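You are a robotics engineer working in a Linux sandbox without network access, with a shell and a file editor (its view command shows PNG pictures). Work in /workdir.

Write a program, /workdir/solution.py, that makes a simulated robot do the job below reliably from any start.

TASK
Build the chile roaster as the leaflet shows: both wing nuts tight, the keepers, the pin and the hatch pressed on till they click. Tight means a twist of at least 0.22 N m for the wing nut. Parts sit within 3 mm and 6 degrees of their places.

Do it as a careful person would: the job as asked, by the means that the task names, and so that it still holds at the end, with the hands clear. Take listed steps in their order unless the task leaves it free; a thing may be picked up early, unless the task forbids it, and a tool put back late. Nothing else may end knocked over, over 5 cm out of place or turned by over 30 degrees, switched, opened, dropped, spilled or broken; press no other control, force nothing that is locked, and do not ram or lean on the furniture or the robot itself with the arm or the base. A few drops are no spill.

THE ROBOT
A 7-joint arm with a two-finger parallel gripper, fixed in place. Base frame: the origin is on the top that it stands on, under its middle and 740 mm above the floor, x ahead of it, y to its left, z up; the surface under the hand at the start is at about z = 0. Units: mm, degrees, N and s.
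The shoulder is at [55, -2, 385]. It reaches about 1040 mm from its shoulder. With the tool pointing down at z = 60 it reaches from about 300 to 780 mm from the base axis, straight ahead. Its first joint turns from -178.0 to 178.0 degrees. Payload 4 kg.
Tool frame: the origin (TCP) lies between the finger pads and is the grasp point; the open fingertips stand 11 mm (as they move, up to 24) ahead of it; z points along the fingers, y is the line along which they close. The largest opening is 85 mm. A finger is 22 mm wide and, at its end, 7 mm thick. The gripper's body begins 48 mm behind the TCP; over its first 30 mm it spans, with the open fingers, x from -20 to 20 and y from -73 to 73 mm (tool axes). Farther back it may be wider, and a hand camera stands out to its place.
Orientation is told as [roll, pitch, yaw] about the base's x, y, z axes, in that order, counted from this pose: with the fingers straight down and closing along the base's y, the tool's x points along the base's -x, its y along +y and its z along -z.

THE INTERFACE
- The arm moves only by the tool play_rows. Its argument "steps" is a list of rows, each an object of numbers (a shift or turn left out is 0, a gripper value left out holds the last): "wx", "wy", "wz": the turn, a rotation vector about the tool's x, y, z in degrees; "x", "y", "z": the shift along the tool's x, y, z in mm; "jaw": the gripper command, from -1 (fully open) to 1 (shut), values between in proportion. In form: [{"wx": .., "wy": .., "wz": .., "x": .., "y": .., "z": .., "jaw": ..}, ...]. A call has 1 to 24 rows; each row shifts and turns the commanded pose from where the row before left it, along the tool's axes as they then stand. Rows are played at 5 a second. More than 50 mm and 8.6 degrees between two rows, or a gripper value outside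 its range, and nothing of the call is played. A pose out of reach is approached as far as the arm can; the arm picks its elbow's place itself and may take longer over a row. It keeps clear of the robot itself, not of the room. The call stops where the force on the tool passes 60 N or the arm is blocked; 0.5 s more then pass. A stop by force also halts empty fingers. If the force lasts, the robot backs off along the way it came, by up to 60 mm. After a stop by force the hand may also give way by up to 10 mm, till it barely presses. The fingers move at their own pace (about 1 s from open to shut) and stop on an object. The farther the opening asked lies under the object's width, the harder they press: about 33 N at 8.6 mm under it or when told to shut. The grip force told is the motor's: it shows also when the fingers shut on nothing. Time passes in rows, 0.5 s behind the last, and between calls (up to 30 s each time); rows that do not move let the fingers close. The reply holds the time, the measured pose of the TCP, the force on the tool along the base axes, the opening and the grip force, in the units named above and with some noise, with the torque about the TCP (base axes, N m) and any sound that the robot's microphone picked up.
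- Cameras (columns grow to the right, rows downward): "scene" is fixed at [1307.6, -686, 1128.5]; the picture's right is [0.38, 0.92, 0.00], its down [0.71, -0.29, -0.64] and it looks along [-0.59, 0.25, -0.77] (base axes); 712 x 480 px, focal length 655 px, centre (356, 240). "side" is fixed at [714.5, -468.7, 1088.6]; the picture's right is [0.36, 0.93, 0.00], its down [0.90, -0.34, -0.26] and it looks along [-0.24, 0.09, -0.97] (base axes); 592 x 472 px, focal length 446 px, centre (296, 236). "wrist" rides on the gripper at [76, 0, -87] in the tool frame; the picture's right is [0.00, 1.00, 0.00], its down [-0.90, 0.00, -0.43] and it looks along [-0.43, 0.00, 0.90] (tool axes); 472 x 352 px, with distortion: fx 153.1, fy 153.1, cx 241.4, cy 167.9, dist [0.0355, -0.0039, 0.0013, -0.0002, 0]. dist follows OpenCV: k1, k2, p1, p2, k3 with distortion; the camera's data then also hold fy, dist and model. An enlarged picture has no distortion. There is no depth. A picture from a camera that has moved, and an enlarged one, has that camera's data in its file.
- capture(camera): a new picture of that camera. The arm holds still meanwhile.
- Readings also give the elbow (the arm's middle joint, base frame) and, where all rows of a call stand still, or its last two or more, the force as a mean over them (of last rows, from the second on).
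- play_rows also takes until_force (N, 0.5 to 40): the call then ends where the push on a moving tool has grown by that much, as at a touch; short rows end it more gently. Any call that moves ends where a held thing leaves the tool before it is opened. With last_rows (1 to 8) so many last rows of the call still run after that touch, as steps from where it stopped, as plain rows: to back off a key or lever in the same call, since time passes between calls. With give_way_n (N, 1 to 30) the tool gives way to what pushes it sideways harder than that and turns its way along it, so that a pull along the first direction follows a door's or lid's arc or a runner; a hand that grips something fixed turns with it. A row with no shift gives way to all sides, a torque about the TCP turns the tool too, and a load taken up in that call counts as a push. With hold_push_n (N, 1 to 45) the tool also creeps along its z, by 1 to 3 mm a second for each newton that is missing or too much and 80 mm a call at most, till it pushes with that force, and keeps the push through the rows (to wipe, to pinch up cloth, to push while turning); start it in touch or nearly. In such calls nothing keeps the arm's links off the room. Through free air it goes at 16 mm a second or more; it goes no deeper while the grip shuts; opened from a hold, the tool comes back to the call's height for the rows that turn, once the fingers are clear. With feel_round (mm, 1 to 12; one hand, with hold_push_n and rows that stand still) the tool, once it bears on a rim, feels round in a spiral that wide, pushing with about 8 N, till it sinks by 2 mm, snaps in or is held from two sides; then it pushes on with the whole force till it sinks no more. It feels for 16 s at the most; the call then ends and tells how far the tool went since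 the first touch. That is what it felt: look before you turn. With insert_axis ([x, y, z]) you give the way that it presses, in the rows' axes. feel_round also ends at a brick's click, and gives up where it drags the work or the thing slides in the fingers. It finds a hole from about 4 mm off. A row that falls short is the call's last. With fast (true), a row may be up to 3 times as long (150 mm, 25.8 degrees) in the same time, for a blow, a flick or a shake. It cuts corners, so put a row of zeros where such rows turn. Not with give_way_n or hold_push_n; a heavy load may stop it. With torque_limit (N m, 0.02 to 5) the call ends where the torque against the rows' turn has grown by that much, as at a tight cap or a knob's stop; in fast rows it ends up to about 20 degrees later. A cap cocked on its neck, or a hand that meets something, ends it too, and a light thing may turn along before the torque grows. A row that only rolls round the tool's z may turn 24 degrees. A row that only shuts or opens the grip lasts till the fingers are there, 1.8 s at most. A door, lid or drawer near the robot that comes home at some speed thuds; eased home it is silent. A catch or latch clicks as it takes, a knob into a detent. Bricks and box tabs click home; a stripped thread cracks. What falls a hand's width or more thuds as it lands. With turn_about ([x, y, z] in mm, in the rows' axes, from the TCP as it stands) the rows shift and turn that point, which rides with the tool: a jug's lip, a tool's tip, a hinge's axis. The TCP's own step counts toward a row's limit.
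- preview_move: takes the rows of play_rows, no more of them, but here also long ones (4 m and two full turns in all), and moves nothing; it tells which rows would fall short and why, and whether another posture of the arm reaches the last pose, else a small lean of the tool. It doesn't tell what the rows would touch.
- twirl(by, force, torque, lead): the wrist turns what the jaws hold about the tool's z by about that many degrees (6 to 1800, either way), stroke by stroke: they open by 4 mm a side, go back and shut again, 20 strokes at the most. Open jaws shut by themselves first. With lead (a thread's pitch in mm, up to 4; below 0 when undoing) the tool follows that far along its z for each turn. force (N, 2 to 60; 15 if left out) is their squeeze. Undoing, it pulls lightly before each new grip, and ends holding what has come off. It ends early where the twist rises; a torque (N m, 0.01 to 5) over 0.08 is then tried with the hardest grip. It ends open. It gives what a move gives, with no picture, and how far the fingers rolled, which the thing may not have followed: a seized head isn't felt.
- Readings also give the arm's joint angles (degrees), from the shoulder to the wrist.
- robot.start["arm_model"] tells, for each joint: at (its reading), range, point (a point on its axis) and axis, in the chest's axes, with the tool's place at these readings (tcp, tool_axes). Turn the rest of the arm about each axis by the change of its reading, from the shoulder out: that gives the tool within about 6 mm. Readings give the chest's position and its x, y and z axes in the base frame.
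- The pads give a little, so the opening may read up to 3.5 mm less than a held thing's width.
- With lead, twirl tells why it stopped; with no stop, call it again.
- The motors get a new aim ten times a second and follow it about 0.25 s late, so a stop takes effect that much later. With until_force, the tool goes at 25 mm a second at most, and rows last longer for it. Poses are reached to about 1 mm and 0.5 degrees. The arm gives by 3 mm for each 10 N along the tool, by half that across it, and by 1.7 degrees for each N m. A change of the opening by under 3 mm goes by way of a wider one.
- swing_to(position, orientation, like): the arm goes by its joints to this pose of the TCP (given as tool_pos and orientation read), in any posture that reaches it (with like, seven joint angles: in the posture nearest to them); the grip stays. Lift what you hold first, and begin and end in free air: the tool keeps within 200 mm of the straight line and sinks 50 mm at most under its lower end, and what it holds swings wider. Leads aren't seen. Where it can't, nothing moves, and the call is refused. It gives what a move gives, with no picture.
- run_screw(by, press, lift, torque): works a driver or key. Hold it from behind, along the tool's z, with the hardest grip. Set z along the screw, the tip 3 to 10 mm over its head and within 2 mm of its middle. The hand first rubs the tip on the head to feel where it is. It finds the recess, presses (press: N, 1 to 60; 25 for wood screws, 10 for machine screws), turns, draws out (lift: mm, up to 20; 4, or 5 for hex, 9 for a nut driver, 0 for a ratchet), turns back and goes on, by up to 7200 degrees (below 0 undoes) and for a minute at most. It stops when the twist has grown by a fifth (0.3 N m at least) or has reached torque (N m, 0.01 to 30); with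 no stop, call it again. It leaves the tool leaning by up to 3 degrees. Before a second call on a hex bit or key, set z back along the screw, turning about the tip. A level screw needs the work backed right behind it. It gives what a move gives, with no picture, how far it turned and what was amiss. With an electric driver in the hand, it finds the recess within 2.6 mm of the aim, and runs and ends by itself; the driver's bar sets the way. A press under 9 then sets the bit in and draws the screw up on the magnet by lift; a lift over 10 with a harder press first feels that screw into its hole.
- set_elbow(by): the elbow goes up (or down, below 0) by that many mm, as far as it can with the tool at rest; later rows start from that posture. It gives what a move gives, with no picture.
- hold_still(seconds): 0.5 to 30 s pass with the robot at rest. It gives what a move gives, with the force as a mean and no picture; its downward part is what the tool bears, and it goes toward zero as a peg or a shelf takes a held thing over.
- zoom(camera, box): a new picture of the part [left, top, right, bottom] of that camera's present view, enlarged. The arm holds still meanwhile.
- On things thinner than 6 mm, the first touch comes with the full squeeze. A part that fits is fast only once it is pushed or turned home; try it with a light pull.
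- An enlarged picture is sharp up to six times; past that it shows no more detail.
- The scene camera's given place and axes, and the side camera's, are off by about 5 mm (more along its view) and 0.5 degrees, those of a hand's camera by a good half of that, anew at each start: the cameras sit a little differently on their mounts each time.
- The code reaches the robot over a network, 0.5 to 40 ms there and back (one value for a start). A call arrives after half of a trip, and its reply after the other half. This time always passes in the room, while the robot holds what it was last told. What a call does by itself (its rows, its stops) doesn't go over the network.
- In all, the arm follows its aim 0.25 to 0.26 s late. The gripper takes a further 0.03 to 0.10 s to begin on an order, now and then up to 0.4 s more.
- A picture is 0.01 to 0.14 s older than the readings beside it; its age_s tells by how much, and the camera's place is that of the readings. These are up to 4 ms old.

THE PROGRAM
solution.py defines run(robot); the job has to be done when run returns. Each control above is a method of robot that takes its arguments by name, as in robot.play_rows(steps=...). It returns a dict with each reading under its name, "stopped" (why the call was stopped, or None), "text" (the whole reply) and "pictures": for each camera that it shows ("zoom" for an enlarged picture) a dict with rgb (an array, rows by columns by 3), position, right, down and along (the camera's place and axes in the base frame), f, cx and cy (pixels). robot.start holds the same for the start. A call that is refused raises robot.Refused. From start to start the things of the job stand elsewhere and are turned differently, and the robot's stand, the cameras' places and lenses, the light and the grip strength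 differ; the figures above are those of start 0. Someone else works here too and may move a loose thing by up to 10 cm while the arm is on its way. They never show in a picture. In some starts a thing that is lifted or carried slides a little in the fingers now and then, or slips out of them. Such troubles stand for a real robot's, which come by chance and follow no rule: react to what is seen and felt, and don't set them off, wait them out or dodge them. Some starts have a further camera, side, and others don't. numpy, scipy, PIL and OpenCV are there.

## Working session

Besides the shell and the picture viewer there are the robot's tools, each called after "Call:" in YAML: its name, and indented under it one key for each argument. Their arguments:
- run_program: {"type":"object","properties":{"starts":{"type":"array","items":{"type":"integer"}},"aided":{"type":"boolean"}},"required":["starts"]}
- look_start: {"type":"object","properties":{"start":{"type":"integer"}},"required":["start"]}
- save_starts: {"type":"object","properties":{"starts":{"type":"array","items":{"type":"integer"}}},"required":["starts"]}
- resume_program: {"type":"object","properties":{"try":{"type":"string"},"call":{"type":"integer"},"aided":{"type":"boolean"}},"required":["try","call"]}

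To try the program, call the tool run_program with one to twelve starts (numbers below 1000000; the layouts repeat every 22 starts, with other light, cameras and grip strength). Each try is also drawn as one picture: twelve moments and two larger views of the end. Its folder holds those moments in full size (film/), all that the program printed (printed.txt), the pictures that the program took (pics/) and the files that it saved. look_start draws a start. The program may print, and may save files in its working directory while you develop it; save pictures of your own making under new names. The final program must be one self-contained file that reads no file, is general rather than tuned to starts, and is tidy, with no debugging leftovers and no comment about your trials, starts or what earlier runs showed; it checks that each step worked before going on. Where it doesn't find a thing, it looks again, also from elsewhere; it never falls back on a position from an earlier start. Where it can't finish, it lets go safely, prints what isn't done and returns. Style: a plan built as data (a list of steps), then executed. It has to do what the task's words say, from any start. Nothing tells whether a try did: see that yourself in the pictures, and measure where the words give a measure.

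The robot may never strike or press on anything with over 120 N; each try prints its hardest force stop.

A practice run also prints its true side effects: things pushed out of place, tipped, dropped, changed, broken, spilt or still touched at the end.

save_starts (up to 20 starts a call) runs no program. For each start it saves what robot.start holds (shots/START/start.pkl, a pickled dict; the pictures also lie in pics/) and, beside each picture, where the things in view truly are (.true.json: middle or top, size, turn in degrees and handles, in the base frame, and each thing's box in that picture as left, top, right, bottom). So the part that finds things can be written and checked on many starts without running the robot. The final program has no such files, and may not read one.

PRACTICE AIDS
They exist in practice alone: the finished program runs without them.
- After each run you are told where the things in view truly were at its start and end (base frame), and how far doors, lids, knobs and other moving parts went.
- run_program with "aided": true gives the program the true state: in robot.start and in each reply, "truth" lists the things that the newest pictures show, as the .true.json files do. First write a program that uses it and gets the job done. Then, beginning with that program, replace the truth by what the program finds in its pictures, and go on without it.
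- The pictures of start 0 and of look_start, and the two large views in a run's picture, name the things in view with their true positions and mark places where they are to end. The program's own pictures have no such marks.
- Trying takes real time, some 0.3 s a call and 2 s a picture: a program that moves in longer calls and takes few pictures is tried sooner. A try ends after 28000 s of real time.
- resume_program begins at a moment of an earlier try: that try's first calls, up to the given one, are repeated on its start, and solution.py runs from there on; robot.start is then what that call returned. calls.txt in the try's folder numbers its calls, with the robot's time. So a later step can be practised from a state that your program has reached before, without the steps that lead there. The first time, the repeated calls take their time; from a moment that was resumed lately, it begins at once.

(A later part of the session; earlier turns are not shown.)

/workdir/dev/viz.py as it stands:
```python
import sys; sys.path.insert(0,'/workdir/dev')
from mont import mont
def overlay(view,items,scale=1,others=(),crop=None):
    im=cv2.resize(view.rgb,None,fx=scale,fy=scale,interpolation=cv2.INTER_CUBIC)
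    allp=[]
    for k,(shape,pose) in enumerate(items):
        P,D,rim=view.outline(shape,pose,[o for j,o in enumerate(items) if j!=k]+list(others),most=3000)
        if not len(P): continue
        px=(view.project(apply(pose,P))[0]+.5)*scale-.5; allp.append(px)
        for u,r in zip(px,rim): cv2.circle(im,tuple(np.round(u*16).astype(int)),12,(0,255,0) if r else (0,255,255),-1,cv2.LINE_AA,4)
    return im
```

```bash
cd /workdir; cat solution.py; cat dev/core.py; cat dev/hooks.py; wc -l src/*.py; cat /tmp/d1.txt | tail -30
```

```text
exec(open('/workdir/dev/core.py').read())
keep_views=lambda v:None
import os; os.environ['OMP_NUM_THREADS']='1'; os.environ['OPENBLAS_NUM_THREADS']='1'
import resource,glob,pickle,sys,time
sys.path.insert(0,'/workdir/dev')
for _f in sorted(glob.glob('/workdir/src/*.py')): exec(compile(open(_f).read(),_f,'exec'))
exec(open('/workdir/dev/viz.py').read())
np.set_printoptions(precision=1,suppress=True,linewidth=170)
exec(open('/workdir/dev/hooks.py').read())
import json,re
_N=[0]; _F=[None]; LOG=[sys.stdout]
def note(*a):
    f=_F[0]; t=f.arm.reply['time'] if f else 0
    if t>LIMIT[0] and LOG[0] is not sys.stdout: LIMIT[0]=1e9; raise SystemExit('time')
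    def r(x):
        if isinstance(x,(float,np.floating)): return f'{x:.2f}'.rstrip('0').rstrip('.')
        if isinstance(x,np.ndarray): return '['+' '.join(r(float(v)) for v in x.ravel())+']'
        if isinstance(x,(tuple,list)): return '('+' '.join(r(v) for v in x)+')'
        return str(x)[:110]
    print(f'{t:.0f}',*[r(x) for x in a],flush=True,file=LOG[0])
def trace(tag,bodies,views,before,n=""):
    _N[0]+=1
    if _F[0] is None: return
    for b,p in list(zip(bodies,before))[:1]:
        note(f'fit{_N[0]}',tag,'d',b.axes.T@(apply(b.pose,b.shape.middle)-apply(p,b.shape.middle)),'r',b.axes.T@rotvec(b.pose@inverse(p)),'sup',b.support,b.samples,n if n!=1 else '')
    ims=[overlay(v,[p for b in bodies for p in b.parts]) for v in views]
    if ims: mont(ims,f'fit{_N[0]:03d}.jpg',len(ims),(472,352),False)
KIND={'roaster base':'base','roaster upright':'upright','flame spreader':'spreader','mesh drum':'drum','crank':'crank','wing nut':'nut','axle keeper':'keeper','drum hatch':'hatch','linch pin':'pin','crank holder':'holder','chile roaster leaflet':'leaflet'}
def true_things(T):
    out=[]
    for t in T:
        k=KIND[t['name']]; c=np.array(t['centre'],float); R=turn(Z,t['yaw']); sh=SHAPES[k]
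        if k=='leaflet': P=placed(R,(c[0],c[1],0))@shift(0,-96,0)
        elif k=='pin' and t['tilt']>170: P=placed(R@turn(X,180),(c[0],c[1],37.2))
        elif k=='pin' and t['tilt']>20: P=shift(c)@R@turn(X,t['tilt'])@shift(0,0,-18.6)
        elif k=='crank' and t['tilt']>20: P=shift(c)@R@turn(X,t['tilt'])@shift(-sh.middle)
        elif k=='crank': P=shift(c)@R@shift(-sh.middle)
        else: P=placed(R,(c[0],c[1],0))@shift(-sh.middle[0],0,-sh.low[2] if k!='base' else 0)
        out.append(Thing(k,P))
    return out
def seed(f,robot):
    """things from the saved truth of the layout whose base is nearest"""
    from truth import truth
    tp=np.array(robot.start['tool_pos'])
    s=min(range(20),key=lambda s:norm(np.array(pickle.load(open(f'/workdir/shots/{s}/start.pkl','rb'))['tool_pos'])-tp))
    T=truth(s)
    if not any('leaflet' in t['name'] for t in T): T+= [LEAF[s]] if s in LEAF else []
    f.cell.things+=true_things(T); f.layout=s
    b=f.cell.one('base'); b.host=f.cell.one("stand")
    if f.cell.every('leaflet') and f.cell.one('leaflet').pose[:3,0]@b.pose[:3,0]<0: b.pose=b.pose@turn(Z,180)
    f.parts['base']=b; f.cell.table=ConvexHull(np.vstack([t.middle[:2] for t in f.cell.things])).equations
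    note('layout',s,sorted(t.kind for t in f.cell.things))
LEAF={}; LIMIT=[1850]; VARIANT=[0,0]
def save(f,tag):
    c=f.cell; ix=lambda t:None if t is None or t not in c.things else c.things.index(t)
    if c.held or not f.parts: return
    pickle.dump(dict(things=[(t.kind,t.pose,ix(t.host)) for t in c.things],fix={k:x.fix for k,x in f.eyes.cameras.items()},start=f.first,aim=f.arm.aim,tag=tag,
        pos=f.arm.reply['tool_pos'],table=c.table,sounds=f.arm.sounds,parts={k:ix(t) for k,t in f.parts.items()}),open(f"ck_{f.arm.reply['time']:.1f}.pkl",'wb'))
    note('CHECKPOINT',tag,f.arm.reply['time'],'cpu',round(time.process_time()),'rss',resource.getrusage(resource.RUSAGE_SELF).ru_maxrss//1024)
def restore(f,d):
    T=f.cell.things=[Thing(k,p) for k,p,_ in d['things']]
    for t,(_,_,h) in zip(T,d['things']): t.host=None if h is None else T[h]
    for k,x in d['fix'].items(): f.eyes.cameras[k].fix=x
    f.parts={k:None if i is None else T[i] for k,i in d['parts'].items()}; f.cell.table=d['table']; f.first=d['start']; f.tag=d['tag']; f.arm.sounds=list(d.get('sounds',[]))
def begin(robot):
    st=robot.start; LOG[0]=open('log.txt','w')
    if st['time']==0:
        f=Fitter(robot); _F[0]=f; f.first=st; f.tag=None; return f
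    c=[pickle.load(open(p,'rb')) for p in sorted(glob.glob(f"/workdir/runs/*/ck_*.pkl")) if abs(float(p.split('ck_')[1][:-4])-st['time'])<8]
    d=min(c[::-1],key=lambda d:round(norm(np.array(d['pos'])-st['tool_pos'])))
    robot.start=d['start']; f=Fitter(robot); _F[0]=f; f.arm.take(st,d['aim']); restore(f,d)
    note('RESUMED',d['tag']); return f
DBG=[]
def keep_views(views):
    mont([overlay(v,_F[0].cell.scenery()[1:]) for v in views],'survey.jpg',2,(1000,700),False)
    names={id(c):n for n,c in _F[0].eyes.cameras.items()}
    pickle.dump([dict(name=names[id(v.camera)],rgb=cv2.imencode('.png',v.rgb)[1],given=v.given,f=v.f,centre=v.centre,fix=v.camera.fix,blockers=[p for s,p in v.blockers]) for v in views],open('views.pkl','wb'))

import traceback
def note_trace(e):
    if not isinstance(e,Setback): traceback.print_exc(file=LOG[0]); print('BUG',repr(e)[:200])
   239 src/a_geometry.py
   152 src/b_models.py
   182 src/c_vision.py
   142 src/d_arm.py
   220 src/e_cell.py
   232 src/f_grips.py
   220 src/f_search.py
   200 src/g_eyes.py
   166 src/g_survey.py
   431 src/h_skills.py
   211 src/i_nut.py
   136 src/j_plan.py
  2531 total
1 err1.4holder upr:0>0 upr:0>0 nut:0>0 nut:0>0 spr:30>30,0>0(10s) dru:0>0 kee:0>0 kee:15>15 cra:15>15 pin:0>0 hat:0>0 sim 482
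14 err1.7crank upr:0>0 upr:15>15 nut:0>0 nut:0>0 spr:45>45,0>0 dru:0>0 kee:0>0 kee:0>0 cra:15>15 pin:0>0 hat:0>0 sim 489
0 err1.5drum upr:0>0 upr:15>15,0>0 nut:0>0 nut:0>0 spr:0>0 dru:0>0 kee:0>0 kee:15>15,holder,45>45,0>0(36s) cra:0>0 pin:60>30,45>45 hat:0>0 15>15 sim 615
2 err1.2crank upr:0>0 upr:0>0 nut:0>0 nut:0>0 spr:0>0 dru:0>0 kee:0>0 kee:0>0 cra:15>15 pin:0>0,60>30,45>45(31s) hat:0>0 sim 538
3 err1.0hatch upr:0>0 upr:45>45 nut:0>0 nut:0>0 spr:0>0 dru:0>0 kee:0>0 kee:0>0 cra:15>15 pin:0>0 hat:0>0 sim 464
4 err2.1keeper upr:0>0 upr:0>0 nut:0>0 nut:0>0 spr:15>15,0>0 dru:0>0 kee:0>0 kee:15>15 cra:9>2,30>61,55>64(21s) pin:0>0 hat:15>15 sim 622
5 err1.1nut upr:0>0 upr:15>15 nut:0>0 nut:0>0 spr:30>30,0>0 dru:0>0 kee:0>0 kee:0>0 cra:15>15 pin:30>60 hat:0>0 sim 506
6 err2.2keeper upr:0>0 upr:30>30 nut:0>0 nut:0>0 spr:15>15 dru:0>0 kee:0>0 kee:0>0 cra:0>0 pin:0>0 hat:15>15 sim 459
7 err1.4keeper upr:0>0 upr:0>0 nut:0>0 nut:0>0 spr:0>0 dru:20>20 kee:0>0 kee:30>30 cra:2>2,30>61,33>45(8s) pin:0>0 hat:0>0 sim 567
```

```bash
cd /workdir; sed -i 's/LIMIT=\[1850\]/LIMIT=[2500]/' dev/hooks.py; cat src/j_plan.py src/h_skills.py
```

```text
# ----------------------------------------------------------------------------
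# The plan, in the leaflet's order. Left and right are as the leaflet shows them.
# ----------------------------------------------------------------------------


@dataclass(eq=False)
class TakeStock:
    name: str

    def do(self, fitter):
        fitter.survey.begin()
        fitter.parts[self.name] = fitter.cell.one("base")


@dataclass(eq=False)
class Fit:
    """Puts a part at its place in the host's frame, going in by stroke. twins: turns about its z that fit alike."""
    name: str
    kind: str
    host: str
    place: np.ndarray
    stroke: float
    twins: tuple = (0,)
    along: np.ndarray = field(default_factory=lambda: -Z)
    click: bool = False
    slides: bool = False

    def do(self, fitter):
        fitter.mount(self)


@dataclass(eq=False)
class Tighten:
    name: str
    nut: str

    def do(self, fitter):
        nut = fitter.parts.pop(self.nut)
        try:
            fitter.jobs.setdefault(nut, NutJob(fitter, nut)).run()
        finally:
            if nut in fitter.cell.things:
                fitter.parts[self.nut] = nut
        fitter.parts[self.name] = nut


@dataclass(eq=False)
class Touch:
    """A finishing touch to a fitted part by one of the fitter's skills; it isn't tried again after a setback."""
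    name: str
    skill: object
    part: str

    def do(self, fitter):
        fitter.parts[self.name] = None
        self.skill(fitter, fitter.parts[self.part])


@dataclass(eq=False)
class TidyUp:
    name: str

    def do(self, fitter):
        fitter.put_holder_back()
        fitter.parts[self.name] = None


@dataclass(eq=False)
class Secure:
    """Presses these parts again for as long as fewer clicks than theirs have held."""
    name: str
    clicked: tuple

    def do(self, fitter):
        def loosened():
            return len(fitter.arm.sounds) - 2 * fitter.arm.sounds.count("pop") < len(self.clicked)

        for name in self.clicked:
            if loosened():
                fitter.press_again(fitter.parts[name])
        if loosened():
            raise Setback("a part that came loose doesn't click again")
        fitter.parts[self.name] = None


ON_FOOT = SEAT @ shift(0, 0, THREAD) @ turn(Z, 10)
ON_FORK = shift(FORK_X - STUD_X, 0, KEEPER_Z - PLATE_TOP)
CLICKED = ("left keeper", "right keeper", "linch pin", "hatch")
PLAN = [
    TakeStock("base"),
    Fit("left upright", "upright", "base", turn(Z, 180) @ shift(STUD_X, 0, PLATE_TOP), 18),
    Fit("right upright", "upright", "base", shift(STUD_X, 0, PLATE_TOP), 18),
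    Fit("left wing nut", "nut", "left upright", ON_FOOT, 8, (0, 180)),
    Tighten("tightening the left wing nut", "left wing nut"),
    Fit("right wing nut", "nut", "right upright", ON_FOOT, 8, (0, 180)),
    Tighten("tightening the right wing nut", "right wing nut"),
    Fit("flame spreader", "spreader", "base", shift(0, 0, PLATE_TOP), 12, (0, 180)),
    Fit("drum", "drum", "base", shift(0, 0, AXLE_Z), 25),
    Fit("left keeper", "keeper", "left upright", ON_FORK, 12, (0, 180), click=True),
    Fit("right keeper", "keeper", "right upright", ON_FORK, 12, (0, 180), click=True),
    Fit("crank", "crank", "drum", shift(HUB_X, 0, 0), 35, along=-X, slides=True),
    Touch("setting the crank true", Fitter.set_true, "crank"),
    Fit("linch pin", "pin", "drum", shift(HOLE_X, 0, -9.9), 15, range(0, 360, 30), click=True),
    Fit("hatch", "hatch", "drum", shift(0, 0, 38.9), 8, (0, 180), click=True),
    Secure("making sure of the clicks", CLICKED),
    Touch("turning the hatch uppermost", Fitter.level, "hatch"),
    Secure("making sure of the clicks once more", CLICKED),
    TidyUp("leaving the holder where it stood"),
]


def run(robot):
    fitter, setbacks, troubled = begin(robot), collections.Counter(), False
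    while todo := [step for step in PLAN if step.name not in fitter.parts]:
        step = todo[0]
        if setbacks[step.name] >= 8 or sum(setbacks.values()) >= 30:
            break
        try:
            if troubled and fitter.parts:
                fitter.recover()
            save(fitter, step.name)
            step.do(fitter)
            troubled = False
        except Exception as trouble:
            note_trace(trouble)
            print(f"{step.name}: {trouble}")
            note("SETBACK", step.name, trouble)
            setbacks[step.name] += 1
            troubled = True
    for _ in range(3 * bool(fitter.parts)):
            fitter.empty_hand()
            break
    print("Not done: " + ", ".join(step.name for step in todo) if todo else "The roaster is built.")


# ----------------------------------------------------------------------------
# Fetching a part and fitting it, and setting things right after a setback.
# ----------------------------------------------------------------------------

GIVE = 0.7           # the arm gives by up to so many mm for each N
HOME = 3.5           # a part that stops this near to its place is taken to be in


class Fitter:
    """parts: what is fitted so far, by name; jobs: the work on each nut. The part in hand goes from source to goal."""

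    def __init__(self, robot):
        self.cell = Cell(robot)
        self.arm, self.eyes = self.cell.arm, Eyes(self.cell)
        self.survey, self.parts, self.jobs = Survey(self.eyes), {}, {}
        self.grip = self.source = self.goal = self.holder_home = None
        self.heard = 0

    def carry_on(self):
        """Notes where the held thing is now, and checks that it is still held."""
        thing = self.cell.held
        thing.pose = self.arm.pose @ self.cell.in_hand
        if self.arm.is_empty or "left the tool" in (self.arm.stopped or ""):
            raise Setback(f"the {thing.kind} slipped out")

    def present_grip(self):
        return replace(self.grip, pose=inverse(self.cell.in_hand))

    def take_hold(self, thing):
        cell, arm, grip = self.cell, self.arm, self.grip
        arm.open(grip.width + grip.spare)
        cell.travel(thing.pose @ grip.pose @ shift(0, 0, -STAND_OFF))
        if not thing.host:
            self.eyes.confirm(thing)
        tool = thing.pose @ grip.pose
        arm.move(tool @ shift(0, 0, 10 - STAND_OFF))
        arm.line(tool, 5, rest=1, until_force=6)
        if apart(arm.pose, tool)[0] < 4:
            arm.shut()
        note("gripped", arm.width, grip.width, (inverse(tool) @ arm.pose)[:3, 3], arm.force)
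        if abs(arm.width - grip.width) > 3.5:
            self.open_and_leave()
            if not thing.host:
                cell.things.remove(thing)
            raise Setback(f"the fingers missed the {thing.kind}")
        cell.in_hand = shift((inverse(arm.pose) @ tool)[:3, 3] * (1, 0, 1)) @ inverse(grip.pose)

    def open_and_leave(self):
        self.arm.open(self.grip.width + self.grip.spare)
        self.cell.held = None
        self.arm.move(self.arm.pose @ shift(0, 0, -STAND_OFF), 15, rest=2)

    def pick(self, thing):
        """Grips the thing and lifts it off its station, but not into anything that stands over it."""
        cell, arm = self.cell, self.arm
        self.take_hold(thing)
        cell.held = thing
        path = [shift(-self.source.way * up) @ arm.aim for up in np.arange(1.5, self.source.stroke + 16, 2)]
        rooms = [cell.room(cell.moving(tool), 4) for tool in path] + [-np.inf]
        top = next(i for i, room in enumerate(rooms) if room > 0 and rooms[i + 1] < min(room - 0.2, 3) or i == len(path) - 1)
        arm.move(path[top], 10, rest=2)

    def stops(self, thing, rests=FIRM_RESTS):
        """Stations on the table where the thing may be put down to be gripped anew. A lying pin is lower than a slanted fingertip."""
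        cell, stations = self.cell, []
        for (cost, spot), rest, yaw in itertools.product(cell.free_spots(thing), rests[thing.kind], range(0, 360, 45)):
            spins, slack = (range(0, 360, 30), 8.5) if thing.kind == "pin" and abs(rest[2, 2]) < 0.5 else ([0], 0)
            place = shift(*spot, 0) @ turn(Z, yaw) @ rest
            stations += [Station(cell.one("stand"), place @ turn(Z, spin), stroke=10, cost=cost, slack=slack) for spin in spins]
        return [station for station in stations if cell.room([(thing.shape, station.pose)], 8, [thing]) >= 8]

    def shifts(self, thing):
        """Moves over the table after which a thing can be gripped, or at least drawn nearer, with their costs."""
        cell, inward = self.cell, unit((SHOULDER - thing.middle) * (1, 1, 0))

        def is_open(start, move):
            return cell.room([(thing.shape, shift(start + t * move) @ thing.pose) for t in np.arange(1, 7) / 6], 3, [thing]) >= 3

        for move in prism([point for radius in (30, 50, 80, 130) for point in circle(radius, n=18)], 2, [0]):
            cost = cell.spot_costs(thing, (thing.middle + move)[None, :2], -30)[0]
            if cost < np.inf and is_open(0, move):
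                ends = [shift(move - short * unit(move)) @ turn_about(thing.middle, Z, angle) @ thing.pose
                        for short, angle in ((8, 0), (18, 15), (18, -15))]
                misses = sum(not can_grip(cell, thing, end) for end in ends)
                if misses < 3 or any(is_open(move, apply(turn(Z, angle), 130 * inward)) for angle in (0, 25, -25)):
                    yield cost + 1.7 * misses, move

    def shoves(self, thing):
        """Ways to shift a thing with the shut fingertips: the tool at the start and the move, the best first."""
        cell, hand, tools = self.cell, hand_at(0), []
        aside = cross(unit((thing.middle - SHOULDER) * (1, 1, 0)), Z)
        for lean, slant, spin in itertools.product(range(0, 70, 10), range(-32, 33, 8), (0, 90, -90)):
            tool = turn(Z, slant) @ turn(aside, lean) @ frame(aside, -Z) @ turn(Z, spin)
            tool = placed(tool, thing.middle - apply(tool, (0, 0, tip_reach(0))))
            tool = shift(0, 0, 3 - lowest([(hand, tool)])) @ tool
            if cell.can_reach(tool) and apply(tool, (0, 0, tip_reach(0)))[2] < 14:
                tools.append(((lean / 40) ** 2 + abs(slant) / 60 + abs(spin) / 200, tool))
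        pairs = itertools.product(tools, self.shifts(thing))
        for (_, tool), (_, move) in sorted(pairs, key=lambda pair: pair[0][0] + pair[1][0]):
            while posture(tool) is not None and gap(hand, tool, thing.shape, thing.pose, 5) < 5:
                tool = shift(-2 * unit(move)) @ tool
            path = [shift(share * move + up * Z) @ tool for share in (0, 1, 0.4, 0.7) for up in (0, 30)]
            if all(cell.room([(hand, step)], 4, [thing]) >= 4 and cell.can_reach(step) for step in path):
                yield tool, move

    def shove(self, things):
        """Shifts one of these things, which no grip can take as they lie, to a better place; it is then to be found anew."""
        cell, arm = self.cell, self.arm
        for thing, tool, move in ((thing, *shove) for thing in things for shove in self.shoves(thing)):
            arm.shut()
            cell.travel(shift(0, 0, 30) @ tool)
            if arm.line(tool, 5, until_force=4):
                arm.line(shift(move + Z) @ tool, 5, until_force=9)
            note("shove", move, arm.pose[:3, 3] - tool[:3, 3], angle_between(tool[:3, 2], -Z), arm.force, arm.stopped)
            arm.move(shift(30 * Z - 4 * unit(move)) @ arm.pose, 10)
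            return cell.things.remove(thing)
        if not self.make_way(things[0]):
            cell.things.remove(things[0])

    def rescue(self, thing):
        """Takes a thing that lies awkwardly with any grip that there is room for, and sets it aside; returns whether there was one."""
        source = Station(self.cell.one("stand"), thing.pose, stroke=6)
        for grip in rough_grips(thing):
            if awkwardness(self.cell, thing, source, grip, 0.8) is not None and suits(thing.kind, grip):
                self.source, self.grip, self.goal = source, grip, source
                note("rescue", thing.kind, grip.width, grip.cost, angle_between((thing.pose @ grip.pose)[:3, 2], -Z))
                self.pick(thing)
                self.set_aside()
                return True
        return False

    def make_way(self, thing):
        """Sets the holder aside if it is bare and stands next to this thing; returns whether it did."""
        for holder in self.cell.every("holder"):
            bare = self.cell.room([(holder.shape, holder.pose)], 3, [holder]) >= 3
            if bare and self.holder_home is None and 0 < norm(holder.middle - thing.middle) < 200:
                self.holder_home = Station(self.cell.one("stand"), holder.pose, stroke=10)
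                self.fetch("holder", self.stops(holder))
                self.put_down(self.goal)
                return True
        return False

    def put_holder_back(self):
        holders, home = self.cell.every("holder"), self.holder_home
        if home and not any(max(apart(holder.pose, home.pose)) < 12 for holder in holders):
            self.fetch("holder", [home])
            self.put_down(home)

    def route(self, thing, goals):
        """The cost of taking this thing to a goal, the station it starts from, the first grip and where that leads."""
        source = Station(self.cell.one("stand"), thing.pose, stroke=6)
        if apart(thing.pose, goals[0].pose)[0] < goals[0].stroke:
            source = replace(goals[0], place=inverse(goals[0].host.pose) @ thing.pose)
        cost, grip, station = find_route(self.cell, thing, source, self.stops(thing), goals)
        return cost, source, grip, station

    def fetch(self, kind, goals):
        """Takes the handiest loose part of this kind, with a grip that suits one of the goals."""
        loose = [thing for thing in self.cell.every(kind) if not thing.host]
        if not loose:
            raise Setback(f"no {kind} is found")
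        loose = [thing for thing in loose if apart(thing.pose, goals[0].pose)[0] < 60] or loose
        for _ in range(5):
            routes = []
            for thing in loose:
                with contextlib.suppress(Setback):
                    routes.append((*self.route(thing, goals), thing))
            if not routes:
                if not any(self.rescue(thing) for thing in loose):
                    break
                continue
            cost, self.source, self.grip, self.goal, thing = min(routes, key=lambda route: route[0])
            note("route", kind, cost, "lean", angle_between((thing.pose @ self.grip.pose)[:3, 2], -Z), angle_between((self.goal.pose @ self.grip.pose)[:3, 2], -Z), self.grip.width, self.grip.spare, self.goal in goals)
            self.pick(thing)
            if self.goal in goals:
                return thing
            self.put_down(self.goal)
            loose = [thing]
        self.shove(loose)
        raise Setback(f"no grip leads the {kind} to its place")

    def tool_for(self, station, short):
        return shift(-station.way * short) @ station.pose @ inverse(self.cell.in_hand)

    def offset(self, station):
        """How far the held thing is short of the station, and beside the way there."""
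        self.carry_on()
        miss = self.cell.held.pose[:3, 3] - station.pose[:3, 3]
        return -miss @ station.way, miss - station.way * (miss @ station.way)

    def hover(self, station):
        """A pose of the tool short of the station, raised as far as need be for its camera to see what it holds."""
        cell, options = self.cell, []
        for up in (0, 25, 50):
            tool = shift(0, 0, up) @ self.tool_for(station, station.stroke + 14)
            cell.held.pose = tool @ cell.in_hand
            if not up or cell.can_reach(tool):
                options.append((self.eyes.share_seen("wrist", cell.held, tool) - up / 300, up, tool))
        note("hover", [option[0] for option in options])
        return max(options)[2]

    def centre_on(self, station, onward, aside=0 * X):
        """Moves the held thing onward, and most of the way to the station's axis or to a line this far aside of it."""
        self.arm.move(shift(station.way * onward + 0.7 * (aside - self.offset(station)[1])) @ self.arm.aim, 5, rest=1)

    def bring(self, station):
        """Takes the held thing to just short of where it goes in, by what the cameras see of both."""
        cell = self.cell
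        cell.travel(self.hover(station))
        self.carry_on()
        self.eyes.sight()
        if awkwardness(cell, cell.held, station, self.present_grip(), -2) is None:
            raise Setback(f"the {cell.held.kind} has slid too far in the fingers")
        self.arm.move(self.tool_for(station, station.stroke + 7), 8, rest=1)
        for _ in range(2):
            self.centre_on(station, 2)
        note("over", self.offset(station))

    def push(self, station, force, past, stride=2.5, **options):
        """Moves the held thing in until it meets this force or is this far past its place; returns how far short it is."""
        arm = self.arm
        arm.line(shift(station.way * (self.offset(station)[0] + past)) @ arm.aim, stride, until_force=force, **options)
        note("pushed", force, self.offset(station), arm.force, arm.width, arm.stopped and arm.stopped[18:50])
        return self.offset(station)[0]

    def let_go(self, lead):
        """Opens the fingers with the tool's aim this far ahead of the tool, and draws back."""
        self.arm.move(placed(self.arm.aim, self.arm.pose[:3, 3] + lead), rest=1)
        self.carry_on()
        self.open_and_leave()

    def put_down(self, station):
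        """Lowers the held thing until it bears, or the fingertips all but touch the table."""
        thing = self.cell.held
        self.cell.travel(self.tool_for(station, station.stroke + 20))
        self.push(station, 2.5, min(8, lowest([(hand_at(self.arm.width), self.tool_for(station, 0))]) - 0.5))
        self.let_go(0 * Z)
        thing.pose = placed(station.pose, (*thing.pose[:2, 3], station.pose[2, 3]))
        self.eyes.confirm(thing)

    def has_clicked(self):
        """Whether the part that is being put in was last heard to click."""
        return self.arm.sounds[self.heard:][-1:] in (["snap"], ["click"])

    def side_steps(self, station):
        """Lifts the held part off the rim where it has caught, and sets it over a new spot each time that it's asked."""
        ring = prism(circle(1.4, n=7)[[0, 3, 6, 2, 5, 1, 4]], 2, [0])
        for aside in [0 * X, *apply(frame(station.pose[:3, 1], station.way), ring)]:
            self.centre_on(station, -2.5, aside)
            self.centre_on(station, 0.5, aside)
            yield True

    def press_home(self, station, click):
        """Presses the held part in, trying and feeling for its place if need be; returns whether it is in."""
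        arm, side_steps = self.arm, self.side_steps(station)
        short = self.push(station, 4, 5)
        while short > station.stroke - 3.5 and next(side_steps, False):
            short = self.push(station, 3, 5, 1.5)
        if short > HOME and not self.has_clicked():
            arm.press(station.way, 9, feel_round=3)
            short = self.offset(station)[0]
            note("felt", self.offset(station), arm.force, arm.stopped, arm.sounds)
        for force in (10, 16, 26):
            if click and not self.has_clicked() and -HOME - 1.5 < short < HOME + 3:
                short = self.push(station, force, min(short, 0) + 2 + force * GIVE)
        return self.has_clicked() if click else abs(short) < HOME

    def relieve(self, station, unloaded):
        """Yields to what pushes the held part across its way."""
        arm = self.arm
        for _ in range(4):
            arm.follow([arm.aim], rest=2)
            load = arm.force - unloaded
            load -= station.way * (load @ station.way)
            note("  load", load @ station.pose[:3, :3], self.offset(station)[1] @ station.pose[:3, :3])
            if norm(load) < 1.2:
                return
            arm.move(shift(0.25 * load) @ arm.aim)

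    def slide_home(self, station):
        """Slides the held part, which meets no stop, to its place; returns whether it is there."""
        arm, side_steps = self.arm, self.side_steps(station)
        arm.follow([arm.aim], rest=3)
        unloaded, short = arm.force, self.offset(station)[0]
        for _ in range(16):
            before, short = short, self.push(station, 2.5, 0, 1.5)
            self.relieve(station, unloaded)
            caught = before - short < 0.7 and short > station.stroke - 6
            if abs(short) < 0.8 or caught and not next(side_steps, False):
                break
        note("slid", self.offset(station))
        return abs(self.offset(station)[0]) < 2

    def draw_back(self, station):
        self.arm.move(shift(-station.way * (station.stroke + 14 - self.offset(station)[0])) @ self.arm.aim, 5)

    def insert(self, station, step):
        for _ in range(3):
            self.bring(station)
            self.heard = len(self.arm.sounds)
            if self.slide_home(station) if step.slides else self.press_home(station, step.click):
                return
            self.draw_back(station)
        raise Setback(f"the {step.kind} doesn't go in")

    def mount(self, step):
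        cell, host = self.cell, self.parts[step.host]
        goals = [Station(host, step.place @ turn(Z, angle), step.along, step.stroke) for angle in step.twins]
        if host.kind == "drum":
            self.eyes.examine(host)
        if all(thing.host for thing in cell.every(step.kind)):
            cell.things.append(Thing(step.kind, goals[0].pose))
            self.eyes.inspect(cell.things[-1], goals[0])
        thing = self.fetch(step.kind, goals)
        station = self.goal
        self.insert(station, step)
        self.let_go(station.way * 1.8 * step.click)
        if host.kind == "drum":
            self.eyes.examine(host)
        self.eyes.inspect(thing, station)
        off = norm(apply(thing.pose, [0 * X, thing.shape.middle]) - apply(station.pose, [0 * X, thing.shape.middle])).min()
        tilt = angle_between(thing.pose[:3, 2], station.pose[:3, 2])
        note("sits", off, tilt, self.arm.sounds[self.heard:])
        if not (off < 10 and self.has_clicked() if step.click else off < HOME and tilt < 7 + 4 * step.slides):
            raise Setback(f"the {step.kind} doesn't sit right")
        thing.pose, thing.host, self.parts[step.name] = station.pose, host, thing

    def steer(self, thing, place):
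        """Grips a part of the drum as before, turns the drum level by it and lets it go at this place on the drum."""
        drum = thing.host
        level = drum.pose @ turn(X, -drum.lean)
        self.take_hold(thing)
        self.arm.line(level @ place @ inverse(self.cell.in_hand), 1.5, rest=2)
        self.open_and_leave()
        self.cell.move(drum, level)

    def set_true(self, crank):
        """Sets the crank right where it has shifted or turned as it was let go; it always droops a little."""
        drum = crank.host
        place, hub = inverse(drum.pose) @ crank.pose, 7.5 * X
        for _ in range(2):
            views = self.eyes.examine(drum)
            guesses = [drum.pose @ place @ turn(Y, 4) @ turn(X, angle) for angle in (0, 7, -7)]
            body = self.eyes.refit(crank, views, (6, 4, 4, 2, 1, 1), guesses, axes=drum.pose[:3, :3], pivot=hub)
            error = inverse(drum.pose @ place) @ body.pose
            note("true", apply(error, hub) - hub, rotvec(error), drum.lean, body.support, body.samples)
            if body.support < 0.8 or body.samples < 120:
                return
            crank.pose = body.pose
            if abs(apply(error, hub) - hub)[0] < 1.5 and abs(rotvec(error)[2]) < 2 and abs(drum.lean) < 5:
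                return
            self.steer(crank, place)

    def level(self, hatch):
        """Turns the drum by the hatch's knob until the hatch is uppermost."""
        drum = hatch.host
        for _ in range(3):
            self.eyes.examine(drum)
            note("lean", drum.lean)
            if abs(drum.lean) < 3:
                return
            self.steer(hatch, inverse(drum.pose) @ hatch.pose)

    def press_again(self, thing):
        """Presses on the top of a fitted part with the shut fingertips."""
        cell, arm = self.cell, self.arm
        station = Station(thing, ORIGIN, stroke=0)
        tips = [shift(0, 0, thing.shape.high[2]) @ turn(Z, spin) @ turn(Y, lean) @ DOWN @ shift(0, 0, -tip_reach(0))
                for lean in (0, 10, -10) for spin in range(0, 360, 45)]
        tip = next((tip for tip in tips if awkwardness(cell, thing, station, Grip(tip, 0, 0, 0, False), 3) is not None), None)
        if tip is None:
            raise Setback(f"there is no room to press the {thing.kind}")
        arm.shut()
        cell.travel(shift(0, 0, 12) @ thing.pose @ tip)
        arm.line(shift(0, 0, -9) @ thing.pose @ tip, 1.5, until_force=8)
        note("pressed", thing.kind, (arm.pose @ inverse(tip) @ inverse(thing.pose))[:3, 3], arm.force, arm.sounds)
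        arm.move(shift(0, 0, 25) @ arm.pose, 10)

    def set_aside(self):
        """Puts the held thing down: in a firm rest if its grip allows that, else where it was, else in any rest."""
        cell, thing, grip = self.cell, self.cell.held, self.present_grip()

        def leaning(station):
            return angle_between((station.pose @ grip.pose)[:3, 2], -Z)

        was = [self.source] if self.source is not self.goal and self.source.host.kind == "stand" else []
        for stations in (self.stops(thing), was, self.stops(thing, OTHER_RESTS)):
            for station in sorted(stations, key=lambda station: station.cost + (leaning(station) / 32) ** 2):
                if leaning(station) < 70 and awkwardness(cell, thing, station.release, grip, 0.3) is not None:
                    return self.put_down(station)
        hanging = self.arm.pose @ cell.in_hand
        low = lowest([(thing.shape, hanging)])
        self.put_down(Station(cell.one("stand"), placed(hanging, (*cell.free_spots(thing)[0][1], hanging[2, 3] - low))))

    def rise(self):
        """Takes the hand straight up, as far as it can, clear of all that stands on the table."""
        arm = self.arm
        for rise in np.arange(ALL_CLEAR + 70 - lowest(self.cell.moving(arm.pose)), 5, -25):
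            if self.cell.can_reach(shift(0, 0, rise) @ arm.pose):
                return arm.line(shift(0, 0, rise) @ arm.pose, 5, until_force=15)

    def empty_hand(self):
        """Puts down what the hand holds, or notes where it has dropped, and takes the hand clear."""
        cell, arm, thing, goal = self.cell, self.arm, self.cell.held, self.goal
        if thing:
            arm.shut()
            beyond = apart(arm.pose @ cell.in_hand, goal.pose)[0] - goal.stroke
            caught = abs(arm.width - self.grip.width) > 3.5 and cell.room([(hand_at(arm.width), arm.pose)], 2) < 2
            if caught:
                self.open_and_leave()
            if caught or arm.is_empty:
                cell.held = None
                if beyond < 30 and goal.host.kind != "stand":
                    with contextlib.suppress(Setback):
                        self.eyes.inspect(thing, goal)
                else:
                    cell.things.remove(thing)
            else:
                if beyond < 5:
                    self.draw_back(goal)
                self.set_aside()
        self.rise()

    def recover(self):
        place = self.arm.pose[:3, 3]
        if self.grip:
            self.grip.cost += 1
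        self.empty_hand()
        self.survey.recheck(place)
```

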